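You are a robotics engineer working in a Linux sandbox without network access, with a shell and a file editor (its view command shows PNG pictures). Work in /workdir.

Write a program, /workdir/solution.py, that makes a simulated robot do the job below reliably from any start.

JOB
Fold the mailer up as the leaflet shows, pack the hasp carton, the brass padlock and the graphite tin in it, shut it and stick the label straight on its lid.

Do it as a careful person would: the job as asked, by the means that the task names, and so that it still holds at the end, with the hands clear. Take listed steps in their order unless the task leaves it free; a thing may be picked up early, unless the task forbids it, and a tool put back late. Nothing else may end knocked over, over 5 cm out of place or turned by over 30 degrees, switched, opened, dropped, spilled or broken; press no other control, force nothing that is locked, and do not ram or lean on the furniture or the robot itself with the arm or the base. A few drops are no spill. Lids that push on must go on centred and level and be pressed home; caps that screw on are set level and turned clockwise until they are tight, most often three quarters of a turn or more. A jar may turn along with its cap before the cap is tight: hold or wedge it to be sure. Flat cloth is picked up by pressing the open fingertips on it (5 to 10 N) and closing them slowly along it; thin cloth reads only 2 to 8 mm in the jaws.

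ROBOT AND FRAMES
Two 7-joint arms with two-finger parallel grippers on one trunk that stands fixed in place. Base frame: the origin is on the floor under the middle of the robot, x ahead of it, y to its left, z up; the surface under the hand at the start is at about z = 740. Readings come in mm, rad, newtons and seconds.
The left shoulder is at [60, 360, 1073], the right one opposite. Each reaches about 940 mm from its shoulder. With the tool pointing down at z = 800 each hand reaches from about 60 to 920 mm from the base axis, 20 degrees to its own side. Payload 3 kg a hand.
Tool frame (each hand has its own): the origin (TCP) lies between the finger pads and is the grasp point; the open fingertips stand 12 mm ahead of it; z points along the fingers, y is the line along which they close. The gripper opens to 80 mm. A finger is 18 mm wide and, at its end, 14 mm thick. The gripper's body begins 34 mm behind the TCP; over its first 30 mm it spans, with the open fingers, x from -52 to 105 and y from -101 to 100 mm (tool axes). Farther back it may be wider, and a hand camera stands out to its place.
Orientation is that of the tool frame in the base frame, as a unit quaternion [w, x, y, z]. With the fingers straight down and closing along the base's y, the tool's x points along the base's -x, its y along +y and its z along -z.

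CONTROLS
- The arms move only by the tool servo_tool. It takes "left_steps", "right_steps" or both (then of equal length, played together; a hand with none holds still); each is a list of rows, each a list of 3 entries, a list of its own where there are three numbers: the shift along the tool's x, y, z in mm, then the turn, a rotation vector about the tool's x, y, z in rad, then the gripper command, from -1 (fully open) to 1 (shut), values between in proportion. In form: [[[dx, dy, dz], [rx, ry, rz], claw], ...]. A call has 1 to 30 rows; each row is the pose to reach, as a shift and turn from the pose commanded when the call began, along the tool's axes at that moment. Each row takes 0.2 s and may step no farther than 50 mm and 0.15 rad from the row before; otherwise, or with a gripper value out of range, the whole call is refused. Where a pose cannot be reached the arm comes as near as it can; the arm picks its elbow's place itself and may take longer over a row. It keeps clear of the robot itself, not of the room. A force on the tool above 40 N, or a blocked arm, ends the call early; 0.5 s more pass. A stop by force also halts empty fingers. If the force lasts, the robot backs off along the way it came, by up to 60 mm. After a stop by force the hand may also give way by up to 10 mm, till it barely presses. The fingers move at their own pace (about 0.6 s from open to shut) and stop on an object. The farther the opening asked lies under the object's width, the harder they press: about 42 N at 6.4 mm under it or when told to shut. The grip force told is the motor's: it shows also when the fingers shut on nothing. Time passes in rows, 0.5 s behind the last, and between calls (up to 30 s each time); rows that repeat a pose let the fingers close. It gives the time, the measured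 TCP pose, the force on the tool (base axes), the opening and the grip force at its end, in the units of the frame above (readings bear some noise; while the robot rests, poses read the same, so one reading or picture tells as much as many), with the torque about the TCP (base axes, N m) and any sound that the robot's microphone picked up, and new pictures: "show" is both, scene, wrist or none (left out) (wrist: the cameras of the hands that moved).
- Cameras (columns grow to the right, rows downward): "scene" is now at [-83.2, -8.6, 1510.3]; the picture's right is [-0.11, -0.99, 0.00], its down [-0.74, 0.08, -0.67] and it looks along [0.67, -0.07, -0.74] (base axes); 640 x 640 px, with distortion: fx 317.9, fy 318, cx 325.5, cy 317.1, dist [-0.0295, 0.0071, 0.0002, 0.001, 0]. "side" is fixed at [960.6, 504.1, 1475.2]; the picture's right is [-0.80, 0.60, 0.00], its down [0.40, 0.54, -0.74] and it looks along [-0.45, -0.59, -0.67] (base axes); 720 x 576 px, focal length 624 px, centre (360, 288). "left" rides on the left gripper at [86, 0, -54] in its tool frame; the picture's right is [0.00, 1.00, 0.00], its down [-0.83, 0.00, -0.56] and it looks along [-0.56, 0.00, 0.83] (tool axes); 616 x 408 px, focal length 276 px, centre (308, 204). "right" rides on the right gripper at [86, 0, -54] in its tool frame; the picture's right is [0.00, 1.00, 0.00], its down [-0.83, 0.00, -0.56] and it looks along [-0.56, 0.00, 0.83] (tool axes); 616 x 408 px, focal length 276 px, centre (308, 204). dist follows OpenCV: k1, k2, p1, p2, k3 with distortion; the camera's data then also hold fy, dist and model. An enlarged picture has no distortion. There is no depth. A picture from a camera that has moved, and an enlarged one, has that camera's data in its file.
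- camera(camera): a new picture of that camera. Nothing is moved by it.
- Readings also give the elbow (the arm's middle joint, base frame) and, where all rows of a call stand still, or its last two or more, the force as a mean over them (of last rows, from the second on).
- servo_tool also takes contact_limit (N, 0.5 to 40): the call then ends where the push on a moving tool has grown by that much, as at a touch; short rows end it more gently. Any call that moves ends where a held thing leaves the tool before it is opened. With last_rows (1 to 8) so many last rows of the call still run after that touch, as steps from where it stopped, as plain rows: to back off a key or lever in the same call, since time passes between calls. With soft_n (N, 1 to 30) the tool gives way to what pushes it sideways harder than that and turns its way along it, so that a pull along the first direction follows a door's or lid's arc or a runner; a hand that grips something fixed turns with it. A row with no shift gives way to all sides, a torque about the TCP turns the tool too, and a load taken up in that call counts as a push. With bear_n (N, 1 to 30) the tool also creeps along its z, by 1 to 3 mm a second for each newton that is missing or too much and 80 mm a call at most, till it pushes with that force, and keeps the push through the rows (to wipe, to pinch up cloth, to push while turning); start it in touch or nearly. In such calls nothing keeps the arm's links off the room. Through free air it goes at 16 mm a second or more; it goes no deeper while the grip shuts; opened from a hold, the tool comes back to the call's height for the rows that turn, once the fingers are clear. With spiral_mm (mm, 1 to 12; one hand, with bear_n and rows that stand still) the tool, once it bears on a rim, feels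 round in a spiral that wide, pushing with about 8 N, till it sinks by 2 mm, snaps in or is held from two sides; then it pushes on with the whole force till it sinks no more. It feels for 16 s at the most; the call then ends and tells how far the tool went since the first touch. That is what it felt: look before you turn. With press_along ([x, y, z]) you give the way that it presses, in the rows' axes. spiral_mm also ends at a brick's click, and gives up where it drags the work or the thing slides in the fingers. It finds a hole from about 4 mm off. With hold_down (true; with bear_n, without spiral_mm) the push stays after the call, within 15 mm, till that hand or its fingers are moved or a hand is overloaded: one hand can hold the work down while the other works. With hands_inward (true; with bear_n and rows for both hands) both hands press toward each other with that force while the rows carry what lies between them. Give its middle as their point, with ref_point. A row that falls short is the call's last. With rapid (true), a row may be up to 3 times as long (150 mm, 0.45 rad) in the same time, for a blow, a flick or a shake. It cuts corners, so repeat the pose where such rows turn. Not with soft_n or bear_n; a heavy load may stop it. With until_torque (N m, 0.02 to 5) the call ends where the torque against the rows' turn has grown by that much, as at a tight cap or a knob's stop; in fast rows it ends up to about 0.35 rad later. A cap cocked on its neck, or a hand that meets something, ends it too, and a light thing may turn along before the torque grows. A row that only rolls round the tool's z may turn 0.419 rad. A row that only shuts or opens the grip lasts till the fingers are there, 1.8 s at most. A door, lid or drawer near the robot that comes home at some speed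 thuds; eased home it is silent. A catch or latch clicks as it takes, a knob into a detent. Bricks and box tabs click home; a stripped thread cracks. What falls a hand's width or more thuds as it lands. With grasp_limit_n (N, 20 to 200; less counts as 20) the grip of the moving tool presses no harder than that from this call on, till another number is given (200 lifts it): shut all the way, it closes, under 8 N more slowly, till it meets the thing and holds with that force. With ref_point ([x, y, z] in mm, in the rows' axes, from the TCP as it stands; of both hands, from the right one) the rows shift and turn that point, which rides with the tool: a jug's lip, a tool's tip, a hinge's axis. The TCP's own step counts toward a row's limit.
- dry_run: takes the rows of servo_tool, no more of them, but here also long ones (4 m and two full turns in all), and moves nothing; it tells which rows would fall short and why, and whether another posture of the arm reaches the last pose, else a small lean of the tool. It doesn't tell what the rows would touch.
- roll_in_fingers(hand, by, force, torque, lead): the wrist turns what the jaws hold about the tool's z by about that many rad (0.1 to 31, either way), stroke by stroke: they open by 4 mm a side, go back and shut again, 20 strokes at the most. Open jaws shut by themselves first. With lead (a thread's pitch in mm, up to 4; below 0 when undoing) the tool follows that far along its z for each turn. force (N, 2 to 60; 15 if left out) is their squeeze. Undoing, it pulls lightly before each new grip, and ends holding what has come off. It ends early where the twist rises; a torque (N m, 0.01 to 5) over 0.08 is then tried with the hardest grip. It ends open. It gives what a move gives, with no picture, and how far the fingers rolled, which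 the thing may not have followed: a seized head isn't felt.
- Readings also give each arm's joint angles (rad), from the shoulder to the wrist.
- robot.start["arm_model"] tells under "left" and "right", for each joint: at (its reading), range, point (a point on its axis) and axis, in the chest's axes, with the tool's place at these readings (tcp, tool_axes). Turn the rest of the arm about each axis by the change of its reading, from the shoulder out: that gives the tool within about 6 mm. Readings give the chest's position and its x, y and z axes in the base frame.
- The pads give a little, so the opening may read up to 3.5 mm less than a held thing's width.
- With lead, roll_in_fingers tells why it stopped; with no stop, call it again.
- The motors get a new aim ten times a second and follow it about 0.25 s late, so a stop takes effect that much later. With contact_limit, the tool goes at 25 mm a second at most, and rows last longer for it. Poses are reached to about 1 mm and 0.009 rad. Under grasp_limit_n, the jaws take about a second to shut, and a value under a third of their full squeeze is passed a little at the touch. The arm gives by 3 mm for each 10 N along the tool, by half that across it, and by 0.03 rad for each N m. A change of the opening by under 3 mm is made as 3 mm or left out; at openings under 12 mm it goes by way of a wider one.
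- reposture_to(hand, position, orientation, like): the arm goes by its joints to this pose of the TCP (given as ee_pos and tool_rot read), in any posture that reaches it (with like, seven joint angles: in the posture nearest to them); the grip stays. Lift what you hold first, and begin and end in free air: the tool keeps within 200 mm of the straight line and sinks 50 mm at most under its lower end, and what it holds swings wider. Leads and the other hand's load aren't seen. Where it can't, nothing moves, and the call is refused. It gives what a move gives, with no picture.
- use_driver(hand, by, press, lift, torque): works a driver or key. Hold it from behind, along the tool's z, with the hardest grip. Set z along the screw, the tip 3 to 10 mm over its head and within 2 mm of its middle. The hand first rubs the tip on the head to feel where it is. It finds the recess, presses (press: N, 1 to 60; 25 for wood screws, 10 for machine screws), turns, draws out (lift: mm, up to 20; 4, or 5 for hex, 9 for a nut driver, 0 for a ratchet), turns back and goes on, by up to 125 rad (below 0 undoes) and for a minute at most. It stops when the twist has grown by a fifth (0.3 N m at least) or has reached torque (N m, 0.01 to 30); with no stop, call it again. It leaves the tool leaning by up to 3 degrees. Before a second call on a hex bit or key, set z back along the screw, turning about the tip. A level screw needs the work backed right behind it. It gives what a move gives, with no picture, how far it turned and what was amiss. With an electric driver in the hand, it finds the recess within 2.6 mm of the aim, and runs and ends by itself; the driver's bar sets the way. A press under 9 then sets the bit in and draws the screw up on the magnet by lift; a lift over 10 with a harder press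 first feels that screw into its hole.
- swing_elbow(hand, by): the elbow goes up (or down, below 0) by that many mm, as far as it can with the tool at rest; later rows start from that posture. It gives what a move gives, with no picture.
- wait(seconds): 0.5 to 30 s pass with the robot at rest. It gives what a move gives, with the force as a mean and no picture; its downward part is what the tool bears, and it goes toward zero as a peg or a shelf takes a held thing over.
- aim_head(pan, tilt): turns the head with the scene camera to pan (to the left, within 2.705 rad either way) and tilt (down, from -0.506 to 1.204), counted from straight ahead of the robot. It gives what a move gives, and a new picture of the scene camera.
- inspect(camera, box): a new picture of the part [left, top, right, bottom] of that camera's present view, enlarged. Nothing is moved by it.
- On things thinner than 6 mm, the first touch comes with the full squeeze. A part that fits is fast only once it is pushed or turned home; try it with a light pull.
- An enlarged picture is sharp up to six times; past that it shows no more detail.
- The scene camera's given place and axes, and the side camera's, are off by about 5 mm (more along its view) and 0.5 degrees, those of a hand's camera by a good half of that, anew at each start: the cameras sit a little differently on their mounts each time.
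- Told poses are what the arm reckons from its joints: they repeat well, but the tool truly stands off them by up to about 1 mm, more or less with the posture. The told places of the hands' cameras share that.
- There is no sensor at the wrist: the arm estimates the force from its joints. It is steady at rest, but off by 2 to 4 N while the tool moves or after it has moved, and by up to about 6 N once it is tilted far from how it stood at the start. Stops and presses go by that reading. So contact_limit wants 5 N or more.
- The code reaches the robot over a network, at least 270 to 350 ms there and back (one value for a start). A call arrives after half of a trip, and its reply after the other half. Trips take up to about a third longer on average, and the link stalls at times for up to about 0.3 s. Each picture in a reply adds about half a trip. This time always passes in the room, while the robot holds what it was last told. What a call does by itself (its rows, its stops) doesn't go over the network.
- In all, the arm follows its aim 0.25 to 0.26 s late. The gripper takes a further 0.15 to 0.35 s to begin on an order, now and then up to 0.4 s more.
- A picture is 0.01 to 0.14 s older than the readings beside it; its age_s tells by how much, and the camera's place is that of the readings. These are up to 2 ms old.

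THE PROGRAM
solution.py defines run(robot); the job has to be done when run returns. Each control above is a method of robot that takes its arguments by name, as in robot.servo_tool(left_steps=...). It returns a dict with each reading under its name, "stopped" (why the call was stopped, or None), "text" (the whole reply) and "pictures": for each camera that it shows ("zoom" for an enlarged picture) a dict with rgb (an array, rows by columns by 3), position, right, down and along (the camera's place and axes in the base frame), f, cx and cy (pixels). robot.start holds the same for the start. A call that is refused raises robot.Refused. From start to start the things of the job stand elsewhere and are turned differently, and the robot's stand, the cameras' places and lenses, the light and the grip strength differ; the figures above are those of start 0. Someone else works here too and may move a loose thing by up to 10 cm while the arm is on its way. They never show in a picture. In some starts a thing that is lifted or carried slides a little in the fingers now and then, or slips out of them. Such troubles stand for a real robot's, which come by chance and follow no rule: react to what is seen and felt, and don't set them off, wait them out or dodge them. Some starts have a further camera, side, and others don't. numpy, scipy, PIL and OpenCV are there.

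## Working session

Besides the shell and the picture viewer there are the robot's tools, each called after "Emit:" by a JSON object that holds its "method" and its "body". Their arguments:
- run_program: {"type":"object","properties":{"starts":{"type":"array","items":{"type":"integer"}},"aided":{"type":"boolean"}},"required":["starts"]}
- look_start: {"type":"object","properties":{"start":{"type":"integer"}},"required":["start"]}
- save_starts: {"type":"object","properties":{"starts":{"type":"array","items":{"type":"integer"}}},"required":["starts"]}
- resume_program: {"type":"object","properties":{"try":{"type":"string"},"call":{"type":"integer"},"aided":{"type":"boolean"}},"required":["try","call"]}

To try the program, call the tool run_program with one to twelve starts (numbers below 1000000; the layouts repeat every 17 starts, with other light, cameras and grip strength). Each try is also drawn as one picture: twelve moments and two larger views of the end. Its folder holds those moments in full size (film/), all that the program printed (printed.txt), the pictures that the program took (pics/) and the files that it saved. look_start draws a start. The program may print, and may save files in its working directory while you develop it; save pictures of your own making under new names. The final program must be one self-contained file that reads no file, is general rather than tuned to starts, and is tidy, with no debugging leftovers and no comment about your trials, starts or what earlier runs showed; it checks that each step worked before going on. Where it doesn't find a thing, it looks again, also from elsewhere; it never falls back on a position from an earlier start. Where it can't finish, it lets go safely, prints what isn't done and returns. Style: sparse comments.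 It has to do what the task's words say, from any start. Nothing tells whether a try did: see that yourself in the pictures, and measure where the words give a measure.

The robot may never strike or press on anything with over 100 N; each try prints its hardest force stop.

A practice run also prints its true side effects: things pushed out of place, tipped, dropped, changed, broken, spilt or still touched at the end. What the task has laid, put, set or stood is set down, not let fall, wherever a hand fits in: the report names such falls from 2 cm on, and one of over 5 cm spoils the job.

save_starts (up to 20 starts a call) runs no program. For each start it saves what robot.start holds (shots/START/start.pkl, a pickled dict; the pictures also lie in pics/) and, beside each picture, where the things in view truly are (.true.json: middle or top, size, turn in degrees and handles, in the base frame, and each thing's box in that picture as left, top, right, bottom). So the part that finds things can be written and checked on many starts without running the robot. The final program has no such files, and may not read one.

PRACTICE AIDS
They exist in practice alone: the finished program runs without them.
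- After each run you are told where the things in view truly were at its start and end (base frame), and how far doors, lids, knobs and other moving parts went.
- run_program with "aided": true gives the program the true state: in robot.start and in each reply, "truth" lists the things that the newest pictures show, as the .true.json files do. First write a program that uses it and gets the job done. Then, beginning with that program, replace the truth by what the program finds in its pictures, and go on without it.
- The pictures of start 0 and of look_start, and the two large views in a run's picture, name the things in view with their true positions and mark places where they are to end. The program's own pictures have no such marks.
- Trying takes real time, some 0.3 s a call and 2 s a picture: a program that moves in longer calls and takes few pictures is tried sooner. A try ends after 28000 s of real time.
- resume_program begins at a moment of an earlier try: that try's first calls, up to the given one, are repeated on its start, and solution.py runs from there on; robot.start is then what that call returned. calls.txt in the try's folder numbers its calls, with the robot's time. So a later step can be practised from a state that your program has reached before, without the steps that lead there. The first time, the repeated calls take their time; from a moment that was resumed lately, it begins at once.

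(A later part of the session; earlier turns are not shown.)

Emit:
{"method": "run_program", "body": {"starts": [34,36,37,38,40,41,43,44,45,46,47,49], "aided": true}}

```text
start 34: the program ran to its end; ended at 864 s after 465 calls; force stops 0; side effects: none; picture: runs/074_start34/film.png
truly, at the start (base frame, mm): mailer middle [459.0, -24.0, 741.0], turned -71.0 degrees; hasp carton middle [544.0, 293.0, 757.0], turned -84.0 degrees; mailer inside top [462.0, -23.0, 743.0], turned -71.0 degrees; brass padlock middle [474.0, 290.0, 757.0], turned -3.0 degrees; graphite tin middle [616.0, 297.0, 757.0], turned -87.0 degrees; label middle [560.0, -370.0, 816.0], turned -105.0 degrees; order board middle [544.0, 293.0, 744.0], turned -87.0 degrees; mailer right wall top middle [509.0, -170.0, 741.0], turned to 0.0 degrees (shut 90.0, open 0.0); mailer right inner wall middle [520.0, -200.0, 741.0], turned to 0.0 degrees (shut 90.0, open 0.0); mailer right outer wall middle [499.0, -140.0, 741.0], turned to -0.0 degrees (shut 90.0, open 0.0); mailer right back ear middle [576.0, -105.0, 741.0], turned to 0.0 degrees (shut 90.0, open 0.0); mailer right front ear middle [417.0, -160.0, 741.0], turned to -0.0 degrees (shut 90.0, open 0.0); mailer right lid wing middle [653.0, -66.0, 741.0], turned to 0.0 degrees (shut 90.0, open 0.0); mailer back wall middle [540.0, 4.0, 741.0], turned to -0.0 degrees (shut 90.0, open 0.0); mailer left lid wing middle [586.0, 129.0, 741.0], turned to 0.0 degrees (shut 90.0, open 0.0); label feeder middle [616.0, -386.0, 777.0], turned -105.0 degrees
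truly, at the end (base frame, mm): mailer middle [493.0, -81.0, 741.0], turned -90.0 degrees; hasp carton middle [490.0, -131.0, 751.0], turned 0.0 degrees; mailer inside top [497.0, -81.0, 743.0], turned -90.0 degrees; brass padlock middle [485.0, -31.0, 751.0], turned 90.0 degrees; graphite tin middle [496.0, -83.0, 751.0], turned -86.0 degrees; label middle [494.0, -91.0, 799.0], turned -92.0 degrees; label feeder middle [616.0, -386.0, 777.0], turned -106.0 degrees; order board middle [544.0, 293.0, 744.0], turned -87.0 degrees; mailer right wall top middle [493.0, -171.0, 800.0], turned to 90.4 degrees (shut 90.0, open 0.0); mailer left wall top middle [493.0, 9.0, 800.0], turned to 88.2 degrees (shut 90.0, open 0.0); mailer right outer wall middle [493.0, -174.0, 771.0], turned to 89.5 degrees (shut 90.0, open 0.0); mailer right lid wing middle [494.0, -163.0, 776.0], turned to 88.9 degrees (shut 90.0, open 0.0); mailer right inner wall middle [493.0, -167.0, 771.0], turned to 88.9 degrees (shut 90.0, open 0.0); mailer right front ear middle [461.0, -171.0, 769.0], turned to 89.5 degrees (shut 90.0, open 0.0); mailer right back ear middle [524.0, -171.0, 769.0], turned to 89.5 degrees (shut 90.0, open 0.0); mailer left outer wall middle [493.0, 13.0, 771.0], turned to 89.5 degrees (shut 90.0, open 0.0)
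truly, parts that move: mailer right wall top turns from 90 (shut) to 0 (open) degrees: 0 at the start, 0 to 98.9 on the way, 90.4 at the end; mailer right inner wall turns from 90 (shut) to 0 (open) degrees: 0 at the start, 0 to 100.4 on the way, 88.9 at the end; mailer right outer wall turns from 90 (shut) to 0 (open) degrees: -0 at the start, -0 to 90.4 on the way, 89.5 at the end; mailer right back ear turns from 90 (shut) to 0 (open) degrees: 0 at the start, -1 to 144.8 on the way, 89.5 at the end; mailer right front ear turns from 90 (shut) to 0 (open) degrees: -0 at the start, -3.4 to 147.1 on the way, 89.5 at the end; mailer right lid wing turns from 90 (shut) to 0 (open) degrees: 0 at the start, 0 to 153.8 on the way, 88.9 at the end; mailer back wall turns from 90 (shut) to 0 (open) degrees: -0 at the start, -0.2 to 138.9 on the way, 90.9 at the end; mailer left lid wing turns from 90 (shut) to 0 (open) degrees: 0 at the start, 0 to 152.2 on the way, 88.9 at the end

start 36: the program ran to its end; ended at 977 s after 549 calls; force stops 0; side effects: none; picture: runs/074_start36/film.png
truly, at the start (base frame, mm): mailer middle [496.0, -60.0, 741.0], turned -76.0 degrees; hasp carton middle [592.0, 235.0, 757.0], turned 83.0 degrees; mailer inside top [500.0, -59.0, 743.0], turned -76.0 degrees; brass padlock middle [661.0, 222.0, 757.0], turned 164.0 degrees; graphite tin middle [521.0, 247.0, 757.0], turned 80.0 degrees; label middle [518.0, -469.0, 816.0], turned -71.0 degrees; order board middle [592.0, 235.0, 744.0], turned 80.0 degrees; mailer right front ear middle [443.0, -192.0, 741.0], turned to -0.0 degrees (shut 90.0, open 0.0); mailer right outer wall middle [526.0, -179.0, 741.0], turned to -0.0 degrees (shut 90.0, open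 0.0); mailer right wall top middle [534.0, -210.0, 741.0], turned to 0.0 degrees (shut 90.0, open 0.0); mailer right inner wall middle [542.0, -241.0, 741.0], turned to 0.0 degrees (shut 90.0, open 0.0); mailer left lid wing middle [636.0, 82.0, 741.0], turned to 0.0 degrees (shut 90.0, open 0.0); mailer front wall middle [414.0, -81.0, 741.0], turned to 0.0 degrees (shut 90.0, open 0.0); mailer right back ear middle [606.0, -151.0, 741.0], turned to 0.0 degrees (shut 90.0, open 0.0); mailer left back ear middle [550.0, 72.0, 741.0], turned to 0.0 degrees (shut 90.0, open 0.0); mailer back wall middle [580.0, -39.0, 741.0], turned to -0.0 degrees (shut 90.0, open 0.0)
truly, at the end (base frame, mm): mailer middle [488.0, -81.0, 741.0], turned -90.0 degrees; hasp carton middle [486.0, -132.0, 751.0], turned 179.0 degrees; mailer inside top [492.0, -81.0, 743.0], turned -90.0 degrees; brass padlock middle [490.0, -30.0, 751.0], turned -90.0 degrees; graphite tin middle [494.0, -84.0, 751.0], turned 32.0 degrees; label middle [518.0, -469.0, 816.0], turned -71.0 degrees; label feeder middle [573.0, -450.0, 777.0], turned -71.0 degrees; order board middle [592.0, 235.0, 744.0], turned 80.0 degrees; mailer left wall top middle [488.0, 10.0, 800.0], turned to 87.9 degrees (shut 90.0, open 0.0); mailer right wall top middle [488.0, -171.0, 800.0], turned to 87.8 degrees (shut 90.0, open 0.0); mailer left outer wall middle [488.0, 13.0, 771.0], turned to 89.5 degrees (shut 90.0, open 0.0); mailer right outer wall middle [488.0, -174.0, 771.0], turned to 89.5 degrees (shut 90.0, open 0.0); mailer left lid wing middle [488.0, 2.0, 776.0], turned to 88.9 degrees (shut 90.0, open 0.0); mailer left inner wall middle [488.0, 6.0, 771.0], turned to 91.4 degrees (shut 90.0, open 0.0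); mailer right lid wing middle [488.0, -163.0, 776.0], turned to 88.9 degrees (shut 90.0, open 0.0); mailer left front ear middle [456.0, 9.0, 770.0], turned to 89.5 degrees (shut 90.0, open 0.0)
truly, parts that move: mailer right front ear turns from 90 (shut) to 0 (open) degrees: -0 at the start, -4.9 to 141.4 on the way, 89.5 at the end; mailer right outer wall turns from 90 (shut) to 0 (open) degrees: -0 at the start, -0 to 90.4 on the way, 89.5 at the end; mailer right wall top turns from 90 (shut) to 0 (open) degrees: 0 at the start, 0 to 99 on the way, 87.8 at the end; mailer right inner wall turns from 90 (shut) to 0 (open) degrees: 0 at the start, 0 to 110.9 on the way, 91.5 at the end; mailer left lid wing turns from 90 (shut) to 0 (open) degrees: 0 at the start, 0 to 155 on the way, 88.9 at the end; mailer front wall turns from 90 (shut) to 0 (open) degrees: 0 at the start, 0 to 137.1 on the way, 89.2 at the end; mailer right back ear turns from 90 (shut) to 0 (open) degrees: 0 at the start, -1.1 to 144.5 on the way, 89.5 at the end; mailer left back ear turns from 90 (shut) to 0 (open) degrees: 0 at the start, -5 to 145 on the way, 89.5 at the end

start 37: the program ran to its end; ended at 877 s after 450 calls; force stops 0; side effects: none; picture: runs/074_start37/film.png
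truly, at the start (base frame, mm): mailer middle [504.0, -64.0, 741.0], turned -89.0 degrees; hasp carton middle [578.0, 211.0, 757.0], turned -99.0 degrees; mailer inside top [508.0, -64.0, 743.0], turned -89.0 degrees; brass padlock middle [510.0, 227.0, 757.0], turned -18.0 degrees; graphite tin middle [648.0, 196.0, 757.0], turned -102.0 degrees; label middle [571.0, -422.0, 816.0], turned -58.0 degrees; mailer right wall top middle [508.0, -219.0, 741.0], turned to 0.0 degrees (shut 90.0, open 0.0); mailer right inner wall middle [509.0, -251.0, 741.0], turned to 0.0 degrees (shut 90.0, open 0.0); mailer right outer wall middle [507.0, -187.0, 741.0], turned to -0.0 degrees (shut 90.0, open 0.0); mailer right back ear middle [591.0, -177.0, 741.0], turned to 0.0 degrees (shut 90.0, open 0.0); order board middle [578.0, 211.0, 744.0], turned -102.0 degrees; label feeder middle [620.0, -391.0, 777.0], turned -58.0 degrees; mailer right front ear middle [423.0, -181.0, 741.0], turned to -0.0 degrees (shut 90.0, open 0.0); mailer right lid wing middle [677.0, -163.0, 741.0], turned to 0.0 degrees (shut 90.0, open 0.0); mailer left inner wall middle [500.0, 122.0, 741.0], turned to 0.0 degrees (shut 90.0, open 0.0); mailer back wall middle [590.0, -62.0, 741.0], turned to -0.0 degrees (shut 90.0, open 0.0)
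truly, at the end (base frame, mm): mailer middle [504.0, -104.0, 741.0], turned -90.0 degrees; hasp carton middle [504.0, -152.0, 751.0], turned -1.0 degrees; mailer inside top [508.0, -104.0, 743.0], turned -90.0 degrees; brass padlock middle [494.0, -57.0, 751.0], turned 91.0 degrees; graphite tin middle [505.0, -108.0, 751.0], turned -101.0 degrees; label middle [503.0, -124.0, 799.0], turned -88.0 degrees; label feeder middle [620.0, -391.0, 777.0], turned -58.0 degrees; order board middle [578.0, 211.0, 744.0], turned -102.0 degrees; mailer right wall top middle [503.0, -194.0, 800.0], turned to 89.0 degrees (shut 90.0, open 0.0); mailer left wall top middle [504.0, -13.0, 800.0], turned to 88.8 degrees (shut 90.0, open 0.0); mailer right outer wall middle [503.0, -197.0, 771.0], turned to 89.5 degrees (shut 90.0, open 0.0); mailer left outer wall middle [504.0, -10.0, 771.0], turned to 89.5 degrees (shut 90.0, open 0.0); mailer right lid wing middle [504.0, -186.0, 776.0], turned to 88.9 degrees (shut 90.0, open 0.0); mailer right inner wall middle [503.0, -190.0, 771.0], turned to 90.3 degrees (shut 90.0, open 0.0); mailer right front ear middle [471.0, -194.0, 769.0], turned to 89.5 degrees (shut 90.0, open 0.0); mailer right back ear middle [534.0, -194.0, 769.0], turned to 89.5 degrees (shut 90.0, open 0.0)
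truly, parts that move: mailer right wall top turns from 90 (shut) to 0 (open) degrees: 0 at the start, 0 to 99 on the way, 89 at the end; mailer right inner wall turns from 90 (shut) to 0 (open) degrees: 0 at the start, 0 to 107.7 on the way, 90.3 at the end; mailer right outer wall turns from 90 (shut) to 0 (open) degrees: -0 at the start, -0 to 90.4 on the way, 89.5 at the end; mailer right back ear turns from 90 (shut) to 0 (open) degrees: 0 at the start, -1 to 144.3 on the way, 89.5 at the end; mailer right front ear turns from 90 (shut) to 0 (open) degrees: -0 at the start, -5.9 to 145 on the way, 89.5 at the end; mailer right lid wing turns from 90 (shut) to 0 (open) degrees: 0 at the start, 0 to 153 on the way, 88.9 at the end; mailer left inner wall turns from 90 (shut) to 0 (open) degrees: 0 at the start, 0 to 111.4 on the way, 90.5 at the end; mailer back wall turns from 90 (shut) to 0 (open) degrees: -0 at the start, -0.2 to 138.3 on the way, 90.9 at the end

start 38: the program ran to its end; ended at 887 s after 456 calls; force stops 0; side effects: none; picture: runs/074_start38/film.png
truly, at the start (base frame, mm): mailer middle [526.0, -49.0, 741.0], turned -117.0 degrees; hasp carton middle [583.0, 289.0, 757.0], turned -86.0 degrees; mailer inside top [529.0, -51.0, 743.0], turned -117.0 degrees; brass padlock middle [513.0, 289.0, 757.0], turned -5.0 degrees; graphite tin middle [655.0, 290.0, 757.0], turned -89.0 degrees; label middle [567.0, -361.0, 816.0], turned -115.0 degrees; order board middle [583.0, 289.0, 744.0], turned -89.0 degrees; mailer right lid wing middle [631.0, -218.0, 741.0], turned to 0.0 degrees (shut 90.0, open 0.0); mailer right back ear middle [549.0, -189.0, 741.0], turned to 0.0 degrees (shut 90.0, open 0.0);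 mailer lid middle [677.0, -126.0, 741.0], turned to -0.0 degrees (shut 90.0, open 0.0); mailer back wall middle [602.0, -88.0, 741.0], turned to -0.0 degrees (shut 90.0, open 0.0); mailer left front ear middle [503.0, 92.0, 741.0], turned to -0.0 degrees (shut 90.0, open 0.0); mailer left inner wall middle [611.0, 117.0, 741.0], turned to 0.0 degrees (shut 90.0, open 0.0); mailer tuck flap middle [748.0, -162.0, 741.0], turned to -0.0 degrees (shut 90.0, open 0.0); mailer left wall top middle [596.0, 89.0, 741.0], turned to 0.0 degrees (shut 90.0, open 0.0); mailer right outer wall middle [470.0, -158.0, 741.0], turned to -0.0 degrees (shut 90.0, open 0.0)
truly, at the end (base frame, mm): mailer middle [504.0, -64.0, 741.0], turned -90.0 degrees; hasp carton middle [502.0, -112.0, 751.0], turned -1.0 degrees; mailer inside top [508.0, -64.0, 743.0], turned -90.0 degrees; brass padlock middle [496.0, -18.0, 751.0], turned 91.0 degrees; graphite tin middle [504.0, -68.0, 751.0], turned -90.0 degrees; label middle [504.0, -84.0, 799.0], turned -89.0 degrees; label feeder middle [619.0, -385.0, 777.0], turned -115.0 degrees; order board middle [583.0, 289.0, 744.0], turned -89.0 degrees; mailer right wall top middle [503.0, -154.0, 800.0], turned to 89.4 degrees (shut 90.0, open 0.0); mailer left wall top middle [504.0, 26.0, 800.0], turned to 89.9 degrees (shut 90.0, open 0.0); mailer right outer wall middle [503.0, -158.0, 771.0], turned to 89.5 degrees (shut 90.0, open 0.0); mailer left outer wall middle [504.0, 30.0, 771.0], turned to 89.5 degrees (shut 90.0, open 0.0); mailer right lid wing middle [504.0, -146.0, 776.0], turned to 88.9 degrees (shut 90.0, open 0.0); mailer right inner wall middle [503.0, -150.0, 771.0], turned to 89.9 degrees (shut 90.0, open 0.0);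 mailer right front ear middle [471.0, -154.0, 769.0], turned to 89.5 degrees (shut 90.0, open 0.0); mailer right back ear middle [534.0, -154.0, 769.0], turned to 89.5 degrees (shut 90.0, open 0.0)
truly, parts that move: mailer right lid wing turns from 90 (shut) to 0 (open) degrees: 0 at the start, 0 to 151.4 on the way, 88.9 at the end; mailer right back ear turns from 90 (shut) to 0 (open) degrees: 0 at the start, -1.1 to 144.3 on the way, 89.5 at the end; mailer lid turns from 90 (shut) to 0 (open) degrees: -0 at the start, -56.2 to 91.5 on the way, 91.5 at the end; mailer back wall turns from 90 (shut) to 0 (open) degrees: -0 at the start, -0.2 to 137.8 on the way, 90.9 at the end; mailer left front ear turns from 90 (shut) to 0 (open) degrees: -0 at the start, -1 to 145.1 on the way, 89.5 at the end; mailer left inner wall turns from 90 (shut) to 0 (open) degrees: 0 at the start, 0 to 100.2 on the way, 89.4 at the end; mailer tuck flap turns from 90 (shut) to 0 (open) degrees: -0 at the start, -0 to 113.4 on the way, 88 at the end; mailer left wall top turns from 90 (shut) to 0 (open) degrees: 0 at the start, 0 to 98.9 on the way, 89.9 at the end

start 40: the program ran to its end; ended at 837 s after 524 calls; force stops 0; side effects: lo box on the floor; picture: runs/074_start40/film.png
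truly, at the start (base frame, mm): mailer middle [514.0, -155.0, 741.0], turned -68.0 degrees; hasp carton middle [624.0, 150.0, 757.0], turned -93.0 degrees; mailer inside top [517.0, -153.0, 743.0], turned -68.0 degrees; brass padlock middle [555.0, 159.0, 757.0], turned -12.0 degrees; graphite tin middle [696.0, 142.0, 757.0], turned -96.0 degrees; label middle [523.0, -520.0, 816.0], turned -101.0 degrees; order board middle [624.0, 150.0, 744.0], turned -96.0 degrees; mailer right front ear middle [478.0, -293.0, 741.0], turned to -0.0 degrees (shut 90.0, open 0.0); mailer front wall middle [434.0, -186.0, 741.0], turned to 0.0 degrees (shut 90.0, open 0.0); mailer right outer wall middle [559.0, -269.0, 741.0], turned to -0.0 degrees (shut 90.0, open 0.0); mailer left back ear middle [549.0, -17.0, 741.0], turned to 0.0 degrees (shut 90.0, open 0.0); mailer left lid wing middle [634.0, 4.0, 741.0], turned to 0.0 degrees (shut 90.0, open 0.0); mailer right wall top middle [571.0, -299.0, 741.0], turned to 0.0 degrees (shut 90.0, open 0.0); mailer left inner wall middle [445.0, 18.0, 741.0], turned to 0.0 degrees (shut 90.0, open 0.0); mailer right inner wall middle [583.0, -328.0, 741.0], turned to 0.0 degrees (shut 90.0, open 0.0); mailer left wall top middle [456.0, -11.0, 741.0], turned to 0.0 degrees (shut 90.0, open 0.0)
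truly, at the end (base frame, mm): mailer middle [398.0, -387.0, 1.0], turned -91.0 degrees; hasp carton middle [388.0, -433.0, 11.0], turned -166.0 degrees; brass padlock middle [380.0, -357.0, 11.0], turned 179.0 degrees; graphite tin middle [484.0, -155.0, 748.0], turned -95.0 degrees; label middle [523.0, -520.0, 815.0], turned -101.0 degrees; label feeder middle [580.0, -531.0, 777.0], turned -101.0 degrees; order board middle [624.0, 150.0, 744.0], turned -96.0 degrees
truly, parts that move: mailer right front ear turns from 90 (shut) to 0 (open) degrees: -0 at the start, -2.8 to 147.9 on the way, 89.5 at the end; mailer front wall turns from 90 (shut) to 0 (open) degrees: 0 at the start, 0 to 135.9 on the way, 89.9 at the end; mailer right outer wall turns from 90 (shut) to 0 (open) degrees: -0 at the start, -0 to 90.5 on the way, 89.5 at the end; mailer left back ear turns from 90 (shut) to 0 (open) degrees: 0 at the start, -6.3 to 147.6 on the way, 89.5 at the end; mailer left lid wing turns from 90 (shut) to 0 (open) degrees: 0 at the start, -17.6 to 2.1 on the way, -17.6 at the end; mailer right wall top turns from 90 (shut) to 0 (open) degrees: 0 at the start, 0 to 98.9 on the way, 89.3 at the end; mailer left inner wall turns from 90 (shut) to 0 (open) degrees: 0 at the start, 0 to 113.6 on the way, 91.3 at the end; mailer right inner wall turns from 90 (shut) to 0 (open) degrees: 0 at the start, 0 to 111 on the way, 90 at the end

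start 41: the program ran to its end; ended at 22 s after 15 calls; force stops 0; side effects: none; picture: runs/074_start41/film.png
truly, at the start (base frame, mm): mailer middle [540.0, -132.0, 741.0], turned -100.0 degrees; hasp carton middle [557.0, 204.0, 757.0], turned 65.0 degrees; mailer inside top [544.0, -132.0, 743.0], turned -100.0 degrees; brass padlock middle [618.0, 170.0, 757.0], turned 146.0 degrees; graphite tin middle [494.0, 239.0, 757.0], turned 62.0 degrees; label middle [600.0, -377.0, 816.0], turned -118.0 degrees; label feeder middle [651.0, -404.0, 777.0], turned -118.0 degrees; mailer right back ear middle [603.0, -259.0, 741.0], turned to 0.0 degrees (shut 90.0, open 0.0); order board middle [557.0, 204.0, 744.0], turned 62.0 degrees; mailer right inner wall middle [508.0, -316.0, 741.0], turned to 0.0 degrees (shut 90.0, open 0.0); mailer right wall top middle [514.0, -284.0, 741.0], turned to 0.0 degrees (shut 90.0, open 0.0); mailer right outer wall middle [519.0, -253.0, 741.0], turned to -0.0 degrees (shut 90.0, open 0.0); mailer right lid wing middle [690.0, -263.0, 741.0], turned to 0.0 degrees (shut 90.0, open 0.0); mailer left inner wall middle [572.0, 52.0, 741.0], turned to 0.0 degrees (shut 90.0, open 0.0); mailer right front ear middle [438.0, -231.0, 741.0], turned to -0.0 degrees (shut 90.0, open 0.0); mailer back wall middle [625.0, -146.0, 741.0], turned to -0.0 degrees (shut 90.0, open 0.0)
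truly, at the end (base frame, mm): mailer middle [540.0, -132.0, 741.0], turned -100.0 degrees; hasp carton middle [557.0, 204.0, 757.0], turned 65.0 degrees; mailer inside top [544.0, -132.0, 743.0], turned -100.0 degrees; brass padlock middle [618.0, 170.0, 757.0], turned 146.0 degrees; graphite tin middle [494.0, 239.0, 757.0], turned 62.0 degrees; label middle [600.0, -377.0, 816.0], turned -118.0 degrees; order board middle [557.0, 204.0, 744.0], turned 62.0 degrees; label feeder middle [651.0, -404.0, 777.0], turned -118.0 degrees; mailer right inner wall middle [508.0, -316.0, 741.0], turned to 0.0 degrees (shut 90.0, open 0.0); mailer right wall top middle [514.0, -284.0, 741.0], turned to 0.0 degrees (shut 90.0, open 0.0); mailer right outer wall middle [519.0, -253.0, 741.0], turned to -0.0 degrees (shut 90.0, open 0.0); mailer right back ear middle [603.0, -259.0, 741.0], turned to 0.0 degrees (shut 90.0, open 0.0); mailer right front ear middle [438.0, -231.0, 741.0], turned to -0.0 degrees (shut 90.0, open 0.0); mailer left inner wall middle [572.0, 52.0, 741.0], turned to 0.0 degrees (shut 90.0, open 0.0); mailer left wall top middle [566.0, 21.0, 741.0], turned to 0.0 degrees (shut 90.0, open 0.0); mailer right lid wing middle [690.0, -263.0, 741.0], turned to 0.0 degrees (shut 90.0, open 0.0)
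truly, parts that move: mailer right back ear turns from 90 (shut) to 0 (open) degrees: 0 at the start, 0 to 0 on the way, 0 at the end; mailer right inner wall turns from 90 (shut) to 0 (open) degrees: 0 at the start, 0 to 0 on the way, 0 at the end; mailer right wall top turns from 90 (shut) to 0 (open) degrees: 0 at the start, 0 to 0 on the way, 0 at the end; mailer right outer wall turns from 90 (shut) to 0 (open) degrees: -0 at the start, -0 to -0 on the way, -0 at the end; mailer right lid wing turns from 90 (shut) to 0 (open) degrees: 0 at the start, 0 to 0 on the way, 0 at the end; mailer left inner wall turns from 90 (shut) to 0 (open) degrees: 0 at the start, 0 to 0 on the way, 0 at the end; mailer right front ear turns from 90 (shut) to 0 (open) degrees: -0 at the start, -0 to -0 on the way, -0 at the end; mailer back wall turns from 90 (shut) to 0 (open) degrees: -0 at the start, -0 to -0 on the way, -0 at the end

start 43: the program ran to its end; ended at 1009 s after 523 calls; force stops 0; side effects: none; picture: runs/074_start43/film.png
truly, at the start (base frame, mm): mailer middle [503.0, -142.0, 741.0], turned -110.0 degrees; hasp carton middle [537.0, 186.0, 757.0], turned -90.0 degrees; mailer inside top [507.0, -143.0, 743.0], turned -110.0 degrees; brass padlock middle [468.0, 190.0, 757.0], turned -9.0 degrees; graphite tin middle [609.0, 182.0, 757.0], turned -93.0 degrees; label middle [540.0, -467.0, 816.0], turned -121.0 degrees; mailer right wall top middle [450.0, -287.0, 741.0], turned to 0.0 degrees (shut 90.0, open 0.0); mailer right inner wall middle [440.0, -317.0, 741.0], turned to 0.0 degrees (shut 90.0, open 0.0); mailer right outer wall middle [461.0, -257.0, 741.0], turned to -0.0 degrees (shut 90.0, open 0.0); mailer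 right back ear middle [543.0, -278.0, 741.0], turned to 0.0 degrees (shut 90.0, open 0.0); mailer right front ear middle [385.0, -221.0, 741.0], turned to -0.0 degrees (shut 90.0, open 0.0); order board middle [537.0, 186.0, 744.0], turned -93.0 degrees; mailer right lid wing middle [628.0, -296.0, 741.0], turned to 0.0 degrees (shut 90.0, open 0.0); mailer back wall middle [583.0, -171.0, 741.0], turned to -0.0 degrees (shut 90.0, open 0.0); label feeder middle [589.0, -497.0, 777.0], turned -121.0 degrees; mailer left inner wall middle [566.0, 34.0, 741.0], turned to 0.0 degrees (shut 90.0, open 0.0)
truly, at the end (base frame, mm): mailer middle [490.0, -133.0, 741.0], turned -91.0 degrees; hasp carton middle [487.0, -185.0, 751.0], turned 1.0 degrees; mailer inside top [494.0, -133.0, 743.0], turned -91.0 degrees; brass padlock middle [482.0, -86.0, 751.0], turned 90.0 degrees; graphite tin middle [492.0, -134.0, 751.0], turned -93.0 degrees; label middle [490.0, -149.0, 799.0], turned -93.0 degrees; label feeder middle [589.0, -497.0, 777.0], turned -122.0 degrees; order board middle [537.0, 186.0, 744.0], turned -93.0 degrees; mailer right wall top middle [489.0, -223.0, 800.0], turned to 89.8 degrees (shut 90.0, open 0.0); mailer left wall top middle [491.0, -43.0, 800.0], turned to 88.1 degrees (shut 90.0, open 0.0); mailer right outer wall middle [489.0, -227.0, 771.0], turned to 89.5 degrees (shut 90.0, open 0.0); mailer right lid wing middle [489.0, -215.0, 776.0], turned to 88.9 degrees (shut 90.0, open 0.0); mailer left outer wall middle [491.0, -39.0, 771.0], turned to 89.5 degrees (shut 90.0, open 0.0); mailer right inner wall middle [489.0, -219.0, 771.0], turned to 89.5 degrees (shut 90.0, open 0.0); mailer right back ear middle [520.0, -224.0, 769.0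], turned to 89.5 degrees (shut 90.0, open 0.0); mailer right front ear middle [457.0, -223.0, 769.0], turned to 89.5 degrees (shut 90.0, open 0.0)
truly, parts that move: mailer right wall top turns from 90 (shut) to 0 (open) degrees: 0 at the start, 0 to 98.4 on the way, 89.8 at the end; mailer right inner wall turns from 90 (shut) to 0 (open) degrees: 0 at the start, 0 to 110.2 on the way, 89.5 at the end; mailer right outer wall turns from 90 (shut) to 0 (open) degrees: -0 at the start, -0 to 90.5 on the way, 89.5 at the end; mailer right back ear turns from 90 (shut) to 0 (open) degrees: 0 at the start, -1 to 146.3 on the way, 89.5 at the end; mailer right front ear turns from 90 (shut) to 0 (open) degrees: -0 at the start, -5.4 to 145.8 on the way, 89.5 at the end; mailer right lid wing turns from 90 (shut) to 0 (open) degrees: 0 at the start, 0 to 153.6 on the way, 88.9 at the end; mailer back wall turns from 90 (shut) to 0 (open) degrees: -0 at the start, -0.2 to 139.2 on the way, 90.9 at the end; mailer left inner wall turns from 90 (shut) to 0 (open) degrees: 0 at the start, 0 to 118.4 on the way, 91.1 at the end

start 44: the program ran to its end; ended at 794 s after 438 calls; force stops 0; side effects: none; picture: runs/074_start44/film.png
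truly, at the start (base frame, mm): mailer middle [574.0, -125.0, 741.0], turned -61.0 degrees; hasp carton middle [682.0, 243.0, 757.0], turned -107.0 degrees; mailer inside top [578.0, -123.0, 743.0], turned -61.0 degrees; brass padlock middle [617.0, 268.0, 757.0], turned -26.0 degrees; graphite tin middle [750.0, 218.0, 757.0], turned -110.0 degrees; label middle [565.0, -455.0, 816.0], turned -67.0 degrees; mailer front wall middle [500.0, -166.0, 741.0], turned to 0.0 degrees (shut 90.0, open 0.0); mailer right front ear middle [557.0, -266.0, 741.0], turned to -0.0 degrees (shut 90.0, open 0.0); order board middle [682.0, 243.0, 744.0], turned -110.0 degrees; mailer right outer wall middle [634.0, -232.0, 741.0], turned to -0.0 degrees (shut 90.0, open 0.0); mailer right wall top middle [650.0, -260.0, 741.0], turned to 0.0 degrees (shut 90.0, open 0.0); mailer left front ear middle [445.0, -66.0, 741.0], turned to -0.0 degrees (shut 90.0, open 0.0); mailer right inner wall middle [665.0, -288.0, 741.0], turned to 0.0 degrees (shut 90.0, open 0.0); mailer left outer wall middle [514.0, -18.0, 741.0], turned to -0.0 degrees (shut 90.0, open 0.0); label feeder middle [618.0, -433.0, 777.0], turned -67.0 degrees; mailer back wall middle [649.0, -83.0, 741.0], turned to -0.0 degrees (shut 90.0, open 0.0)
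truly, at the end (base frame, mm): mailer middle [501.0, -92.0, 741.0], turned -88.0 degrees; hasp carton middle [504.0, -139.0, 751.0], turned 1.0 degrees; mailer inside top [505.0, -92.0, 743.0], turned -88.0 degrees; brass padlock middle [494.0, -46.0, 751.0], turned 93.0 degrees; graphite tin middle [533.0, -67.0, 763.0], turned -113.0 degrees; label middle [565.0, -455.0, 816.0], turned -67.0 degrees; label feeder middle [618.0, -433.0, 777.0], turned -67.0 degrees; mailer left lid wing middle [584.0, 14.0, 848.0], turned to -1.4 degrees (shut 90.0, open 0.0); mailer right lid wing middle [589.0, -193.0, 848.0], turned to 0.4 degrees (shut 90.0, open 0.0); mailer right wall top middle [503.0, -182.0, 800.0], turned to 88.5 degrees (shut 90.0, open 0.0); mailer left wall top middle [498.0, -2.0, 800.0], turned to 89.5 degrees (shut 90.0, open 0.0); order board middle [682.0, 243.0, 744.0], turned -110.0 degrees; mailer left outer wall middle [498.0, 1.0, 771.0], turned to 89.5 degrees (shut 90.0, open 0.0); mailer right outer wall middle [503.0, -186.0, 771.0], turned to 89.5 degrees (shut 90.0, open 0.0); mailer tuck flap middle [604.0, -89.0, 918.0], turned to 51.2 degrees (shut 90.0, open 0.0); mailer left back ear middle [530.0, -1.0, 770.0], turned to 89.5 degrees (shut 90.0, open 0.0)
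truly, parts that move: mailer front wall turns from 90 (shut) to 0 (open) degrees: 0 at the start, 0 to 135.8 on the way, 90.1 at the end; mailer right front ear turns from 90 (shut) to 0 (open) degrees: -0 at the start, -2.6 to 141.8 on the way, 89.5 at the end; mailer right outer wall turns from 90 (shut) to 0 (open) degrees: -0 at the start, -0 to 90.4 on the way, 89.5 at the end; mailer right wall top turns from 90 (shut) to 0 (open) degrees: 0 at the start, 0 to 98.2 on the way, 88.5 at the end; mailer left front ear turns from 90 (shut) to 0 (open) degrees: -0 at the start, -0.5 to 148.2 on the way, 89.5 at the end; mailer right inner wall turns from 90 (shut) to 0 (open) degrees: 0 at the start, 0 to 118.5 on the way, 90.8 at the end; mailer left outer wall turns from 90 (shut) to 0 (open) degrees: -0 at the start, -0 to 90.4 on the way, 89.5 at the end; mailer back wall turns from 90 (shut) to 0 (open) degrees: -0 at the start, -0.2 to 138.2 on the way, 88.9 at the end

start 45: the program ran to its end; ended at 885 s after 475 calls; force stops 0; side effects: none; picture: runs/074_start45/film.png
truly, at the start (base frame, mm): mailer middle [522.0, -133.0, 741.0], turned -113.0 degrees; hasp carton middle [590.0, 202.0, 757.0], turned -94.0 degrees; mailer inside top [526.0, -135.0, 743.0], turned -113.0 degrees; brass padlock middle [520.0, 212.0, 757.0], turned -13.0 degrees; graphite tin middle [661.0, 193.0, 757.0], turned -97.0 degrees; label middle [556.0, -448.0, 816.0], turned -108.0 degrees; mailer right wall top middle [462.0, -276.0, 741.0], turned to 0.0 degrees (shut 90.0, open 0.0); mailer right outer wall middle [475.0, -246.0, 741.0], turned to -0.0 degrees (shut 90.0, open 0.0); mailer right inner wall middle [450.0, -305.0, 741.0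], turned to 0.0 degrees (shut 90.0, open 0.0); order board middle [590.0, 202.0, 744.0], turned -97.0 degrees; mailer right back ear middle [556.0, -272.0, 741.0], turned to 0.0 degrees (shut 90.0, open 0.0); mailer right front ear middle [400.0, -206.0, 741.0], turned to -0.0 degrees (shut 90.0, open 0.0); mailer back wall middle [601.0, -166.0, 741.0], turned to -0.0 degrees (shut 90.0, open 0.0); mailer right lid wing middle [640.0, -294.0, 741.0], turned to 0.0 degrees (shut 90.0, open 0.0); mailer front wall middle [444.0, -100.0, 741.0], turned to 0.0 degrees (shut 90.0, open 0.0); label feeder middle [611.0, -467.0, 777.0], turned -108.0 degrees
truly, at the end (base frame, mm): mailer middle [489.0, -112.0, 741.0], turned -90.0 degrees; hasp carton middle [488.0, -159.0, 751.0], turned 0.0 degrees; mailer inside top [493.0, -112.0, 743.0], turned -90.0 degrees; brass padlock middle [479.0, -64.0, 751.0], turned 90.0 degrees; graphite tin middle [493.0, -114.0, 751.0], turned -97.0 degrees; label middle [490.0, -133.0, 799.0], turned -88.0 degrees; label feeder middle [611.0, -467.0, 777.0], turned -109.0 degrees; order board middle [590.0, 202.0, 744.0], turned -97.0 degrees; mailer right wall top middle [489.0, -202.0, 800.0], turned to 89.6 degrees (shut 90.0, open 0.0); mailer left wall top middle [488.0, -22.0, 800.0], turned to 88.8 degrees (shut 90.0, open 0.0); mailer right outer wall middle [489.0, -205.0, 771.0], turned to 89.5 degrees (shut 90.0, open 0.0); mailer left outer wall middle [488.0, -18.0, 771.0], turned to 89.5 degrees (shut 90.0, open 0.0); mailer right lid wing middle [490.0, -194.0, 776.0], turned to 88.9 degrees (shut 90.0, open 0.0); mailer right front ear middle [457.0, -202.0, 769.0], turned to 89.5 degrees (shut 90.0, open 0.0);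 mailer right inner wall middle [489.0, -198.0, 771.0], turned to 89.7 degrees (shut 90.0, open 0.0); mailer right back ear middle [520.0, -202.0, 769.0], turned to 89.5 degrees (shut 90.0, open 0.0)
truly, parts that move: mailer right wall top turns from 90 (shut) to 0 (open) degrees: 0 at the start, 0 to 98.9 on the way, 89.6 at the end; mailer right outer wall turns from 90 (shut) to 0 (open) degrees: -0 at the start, -0 to 90.4 on the way, 89.5 at the end; mailer right inner wall turns from 90 (shut) to 0 (open) degrees: 0 at the start, 0 to 107.6 on the way, 89.7 at the end; mailer right back ear turns from 90 (shut) to 0 (open) degrees: 0 at the start, -1.2 to 144.2 on the way, 89.5 at the end; mailer right front ear turns from 90 (shut) to 0 (open) degrees: -0 at the start, -3.2 to 143.8 on the way, 89.5 at the end; mailer back wall turns from 90 (shut) to 0 (open) degrees: -0 at the start, -0.3 to 136.7 on the way, 90.9 at the end; mailer right lid wing turns from 90 (shut) to 0 (open) degrees: 0 at the start, 0 to 152.6 on the way, 88.9 at the end; mailer front wall turns from 90 (shut) to 0 (open) degrees: 0 at the start, 0 to 136.1 on the way, 89.4 at the end

start 46: the program ran to its end; ended at 868 s after 473 calls; force stops 1, the hardest at 40 N; side effects: none; picture: runs/074_start46/film.png
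truly, at the start (base frame, mm): mailer middle [456.0, -176.0, 741.0], turned -119.0 degrees; hasp carton middle [454.0, 197.0, 757.0], turned 96.0 degrees; mailer inside top [459.0, -178.0, 743.0], turned -119.0 degrees; brass padlock middle [524.0, 199.0, 757.0], turned 177.0 degrees; graphite tin middle [382.0, 194.0, 757.0], turned 93.0 degrees; label middle [461.0, -478.0, 816.0], turned -102.0 degrees; mailer right back ear middle [473.0, -318.0, 741.0], turned to 0.0 degrees (shut 90.0, open 0.0); mailer right outer wall middle [396.0, -283.0, 741.0], turned to -0.0 degrees (shut 90.0, open 0.0); order board middle [454.0, 197.0, 744.0], turned 93.0 degrees; mailer right wall top middle [380.0, -311.0, 741.0], turned to 0.0 degrees (shut 90.0, open 0.0); mailer right lid wing middle [553.0, -350.0, 741.0], turned to 0.0 degrees (shut 90.0, open 0.0); mailer right inner wall middle [364.0, -339.0, 741.0], turned to 0.0 degrees (shut 90.0, open 0.0); mailer back wall middle [530.0, -218.0, 741.0], turned to -0.0 degrees (shut 90.0, open 0.0); label feeder middle [518.0, -489.0, 777.0], turned -102.0 degrees; mailer lid middle [603.0, -260.0, 741.0], turned to -0.0 degrees (shut 90.0, open 0.0); mailer right front ear middle [326.0, -235.0, 741.0], turned to -0.0 degrees (shut 90.0, open 0.0)
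truly, at the end (base frame, mm): mailer middle [470.0, -113.0, 741.0], turned -91.0 degrees; hasp carton middle [470.0, -163.0, 751.0], turned 179.0 degrees; mailer inside top [474.0, -113.0, 743.0], turned -91.0 degrees; brass padlock middle [478.0, -66.0, 751.0], turned -91.0 degrees; graphite tin middle [472.0, -117.0, 751.0], turned 96.0 degrees; label middle [470.0, -134.0, 799.0], turned -90.0 degrees; label feeder middle [518.0, -489.0, 777.0], turned -102.0 degrees; order board middle [454.0, 197.0, 744.0], turned 93.0 degrees; mailer right wall top middle [468.0, -204.0, 800.0], turned to 90.1 degrees (shut 90.0, open 0.0); mailer left wall top middle [471.0, -23.0, 800.0], turned to 89.4 degrees (shut 90.0, open 0.0); mailer right outer wall middle [468.0, -207.0, 771.0], turned to 89.5 degrees (shut 90.0, open 0.0); mailer left outer wall middle [471.0, -20.0, 771.0], turned to 89.5 degrees (shut 90.0, open 0.0); mailer right lid wing middle [469.0, -196.0, 776.0], turned to 88.9 degrees (shut 90.0, open 0.0); mailer left lid wing middle [472.0, -31.0, 776.0], turned to 88.9 degrees (shut 90.0, open 0.0); mailer left front ear middle [439.0, -23.0, 769.0], turned to 89.5 degrees (shut 90.0, open 0.0); mailer right inner wall middle [468.0, -200.0, 771.0], turned to 89.1 degrees (shut 90.0, open 0.0)
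truly, parts that move: mailer right back ear turns from 90 (shut) to 0 (open) degrees: 0 at the start, -1 to 146.4 on the way, 89.5 at the end; mailer right outer wall turns from 90 (shut) to 0 (open) degrees: -0 at the start, -0 to 90.4 on the way, 89.5 at the end; mailer right wall top turns from 90 (shut) to 0 (open) degrees: 0 at the start, 0 to 99.3 on the way, 90.1 at the end; mailer right lid wing turns from 90 (shut) to 0 (open) degrees: 0 at the start, 0 to 153.3 on the way, 88.9 at the end; mailer right inner wall turns from 90 (shut) to 0 (open) degrees: 0 at the start, 0 to 107.7 on the way, 89.1 at the end; mailer back wall turns from 90 (shut) to 0 (open) degrees: -0 at the start, -0.3 to 138.2 on the way, 90.9 at the end; mailer lid turns from 90 (shut) to 0 (open) degrees: -0 at the start, -55.3 to 91.5 on the way, 91.5 at the end; mailer right front ear turns from 90 (shut) to 0 (open) degrees: -0 at the start, -4.2 to 144.3 on the way, 89.5 at the end

start 47: the program ran to its end; ended at 982 s after 531 calls; force stops 1, the hardest at 40 N; side effects: none; picture: runs/074_start47/film.png
truly, at the start (base frame, mm): mailer middle [498.0, -19.0, 741.0], turned -78.0 degrees; hasp carton middle [589.0, 318.0, 757.0], turned -94.0 degrees; mailer inside top [502.0, -19.0, 743.0], turned -78.0 degrees; brass padlock middle [520.0, 328.0, 757.0], turned -13.0 degrees; graphite tin middle [660.0, 309.0, 757.0], turned -97.0 degrees; label middle [620.0, -217.0, 816.0], turned -124.0 degrees; order board middle [589.0, 318.0, 744.0], turned -97.0 degrees; mailer left inner wall middle [458.0, 163.0, 741.0], turned to 0.0 degrees (shut 90.0, open 0.0); mailer left wall top middle [465.0, 132.0, 741.0], turned to 0.0 degrees (shut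 90.0, open 0.0); mailer left back ear middle [556.0, 111.0, 741.0], turned to 0.0 degrees (shut 90.0, open 0.0); mailer left lid wing middle [642.0, 118.0, 741.0], turned to 0.0 degrees (shut 90.0, open 0.0); mailer left outer wall middle [472.0, 100.0, 741.0], turned to -0.0 degrees (shut 90.0, open 0.0); mailer right outer wall middle [524.0, -139.0, 741.0], turned to -0.0 degrees (shut 90.0, open 0.0); mailer right wall top middle [531.0, -171.0, 741.0], turned to 0.0 degrees (shut 90.0, open 0.0); mailer right front ear middle [440.0, -149.0, 741.0], turned to -0.0 degrees (shut 90.0, open 0.0); mailer right inner wall middle [537.0, -202.0, 741.0], turned to 0.0 degrees (shut 90.0, open 0.0)
truly, at the end (base frame, mm): mailer middle [488.0, -6.0, 741.0], turned -91.0 degrees; hasp carton middle [486.0, -54.0, 751.0], turned -2.0 degrees; mailer inside top [492.0, -6.0, 743.0], turned -91.0 degrees; brass padlock middle [480.0, 41.0, 751.0], turned 90.0 degrees; graphite tin middle [491.0, -11.0, 751.0], turned -122.0 degrees; label middle [486.0, -26.0, 799.0], turned -91.0 degrees; order board middle [589.0, 318.0, 744.0], turned -97.0 degrees; label feeder middle [668.0, -250.0, 777.0], turned -124.0 degrees; mailer right wall top middle [486.0, -96.0, 800.0], turned to 89.0 degrees (shut 90.0, open 0.0); mailer left wall top middle [490.0, 84.0, 800.0], turned to 88.2 degrees (shut 90.0, open 0.0); mailer right outer wall middle [486.0, -99.0, 771.0], turned to 89.5 degrees (shut 90.0, open 0.0); mailer left outer wall middle [490.0, 88.0, 771.0], turned to 89.5 degrees (shut 90.0, open 0.0); mailer right lid wing middle [487.0, -88.0, 776.0], turned to 88.9 degrees (shut 90.0, open 0.0); mailer left lid wing middle [490.0, 76.0, 776.0], turned to 88.9 degrees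 (shut 90.0, open 0.0); mailer left front ear middle [458.0, 85.0, 769.0], turned to 89.5 degrees (shut 90.0, open 0.0); mailer right inner wall middle [486.0, -92.0, 771.0], turned to 90.3 degrees (shut 90.0, open 0.0)
truly, parts that move: mailer left inner wall turns from 90 (shut) to 0 (open) degrees: 0 at the start, 0 to 110.6 on the way, 91.1 at the end; mailer left wall top turns from 90 (shut) to 0 (open) degrees: 0 at the start, 0 to 99.4 on the way, 88.2 at the end; mailer left back ear turns from 90 (shut) to 0 (open) degrees: 0 at the start, -6.9 to 148.1 on the way, 89.5 at the end; mailer left lid wing turns from 90 (shut) to 0 (open) degrees: 0 at the start, 0 to 151.5 on the way, 88.9 at the end; mailer left outer wall turns from 90 (shut) to 0 (open) degrees: -0 at the start, -0 to 90.4 on the way, 89.5 at the end; mailer right outer wall turns from 90 (shut) to 0 (open) degrees: -0 at the start, -0 to 90.4 on the way, 89.5 at the end; mailer right wall top turns from 90 (shut) to 0 (open) degrees: 0 at the start, 0 to 99.2 on the way, 89 at the end; mailer right front ear turns from 90 (shut) to 0 (open) degrees: -0 at the start, -4.2 to 146.2 on the way, 89.5 at the end

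start 49: the program ran to its end; ended at 920 s after 459 calls; force stops 0; side effects: none; picture: runs/074_start49/film.png
truly, at the start (base frame, mm): mailer middle [500.0, -25.0, 741.0], turned -100.0 degrees; hasp carton middle [570.0, 250.0, 757.0], turned 79.0 degrees; mailer inside top [504.0, -26.0, 743.0], turned -100.0 degrees; brass padlock middle [637.0, 232.0, 757.0], turned 160.0 degrees; graphite tin middle [500.0, 267.0, 757.0], turned 76.0 degrees; label middle [470.0, -381.0, 816.0], turned -125.0 degrees; mailer left inner wall middle [534.0, 159.0, 741.0], turned to 0.0 degrees (shut 90.0, open 0.0); mailer left wall top middle [528.0, 127.0, 741.0], turned to 0.0 degrees (shut 90.0, open 0.0); order board middle [570.0, 250.0, 744.0], turned 76.0 degrees; mailer left front ear middle [438.0, 103.0, 741.0], turned to -0.0 degrees (shut 90.0, open 0.0); mailer left outer wall middle [522.0, 95.0, 741.0], turned to -0.0 degrees (shut 90.0, open 0.0); mailer right lid wing middle [649.0, -158.0, 741.0], turned to 0.0 degrees (shut 90.0, open 0.0); mailer right back ear middle [562.0, -153.0, 741.0], turned to 0.0 degrees (shut 90.0, open 0.0); label feeder middle [517.0, -414.0, 777.0], turned -125.0 degrees; mailer right inner wall middle [466.0, -209.0, 741.0], turned to 0.0 degrees (shut 90.0, open 0.0); mailer right wall top middle [472.0, -177.0, 741.0], turned to 0.0 degrees (shut 90.0, open 0.0)
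truly, at the end (base frame, mm): mailer middle [480.0, -71.0, 741.0], turned -89.0 degrees; hasp carton middle [483.0, -119.0, 751.0], turned -179.0 degrees; mailer inside top [484.0, -71.0, 743.0], turned -89.0 degrees; brass padlock middle [482.0, -23.0, 751.0], turned -90.0 degrees; graphite tin middle [483.0, -74.0, 751.0], turned 78.0 degrees; label middle [479.0, -91.0, 799.0], turned -88.0 degrees; label feeder middle [517.0, -414.0, 777.0], turned -125.0 degrees; order board middle [570.0, 250.0, 744.0], turned 76.0 degrees; mailer right wall top middle [481.0, -161.0, 800.0], turned to 89.1 degrees (shut 90.0, open 0.0); mailer left wall top middle [478.0, 20.0, 800.0], turned to 88.8 degrees (shut 90.0, open 0.0); mailer right outer wall middle [481.0, -164.0, 771.0], turned to 89.5 degrees (shut 90.0, open 0.0); mailer left outer wall middle [478.0, 23.0, 771.0], turned to 89.5 degrees (shut 90.0, open 0.0); mailer right lid wing middle [482.0, -153.0, 776.0], turned to 88.9 degrees (shut 90.0, open 0.0); mailer right front ear middle [449.0, -161.0, 769.0], turned to 89.5 degrees (shut 90.0, open 0.0); mailer right inner wall middle [481.0, -157.0, 771.0], turned to 90.2 degrees (shut 90.0, open 0.0); mailer left lid wing middle [479.0, 12.0, 776.0], turned to 88.9 degrees (shut 90.0, open 0.0)
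truly, parts that move: mailer left inner wall turns from 90 (shut) to 0 (open) degrees: 0 at the start, 0 to 105.6 on the way, 90.5 at the end; mailer left wall top turns from 90 (shut) to 0 (open) degrees: 0 at the start, 0 to 99.3 on the way, 88.8 at the end; mailer left front ear turns from 90 (shut) to 0 (open) degrees: -0 at the start, -1.2 to 150.2 on the way, 89.5 at the end; mailer left outer wall turns from 90 (shut) to 0 (open) degrees: -0 at the start, -0 to 90.5 on the way, 89.5 at the end; mailer right lid wing turns from 90 (shut) to 0 (open) degrees: 0 at the start, 0 to 153.6 on the way, 88.9 at the end; mailer right back ear turns from 90 (shut) to 0 (open) degrees: 0 at the start, -1.3 to 145.5 on the way, 89.5 at the end; mailer right inner wall turns from 90 (shut) to 0 (open) degrees: 0 at the start, 0 to 107.2 on the way, 90.2 at the end; mailer right wall top turns from 90 (shut) to 0 (open) degrees: 0 at the start, 0 to 99 on the way, 89.1 at the end
```

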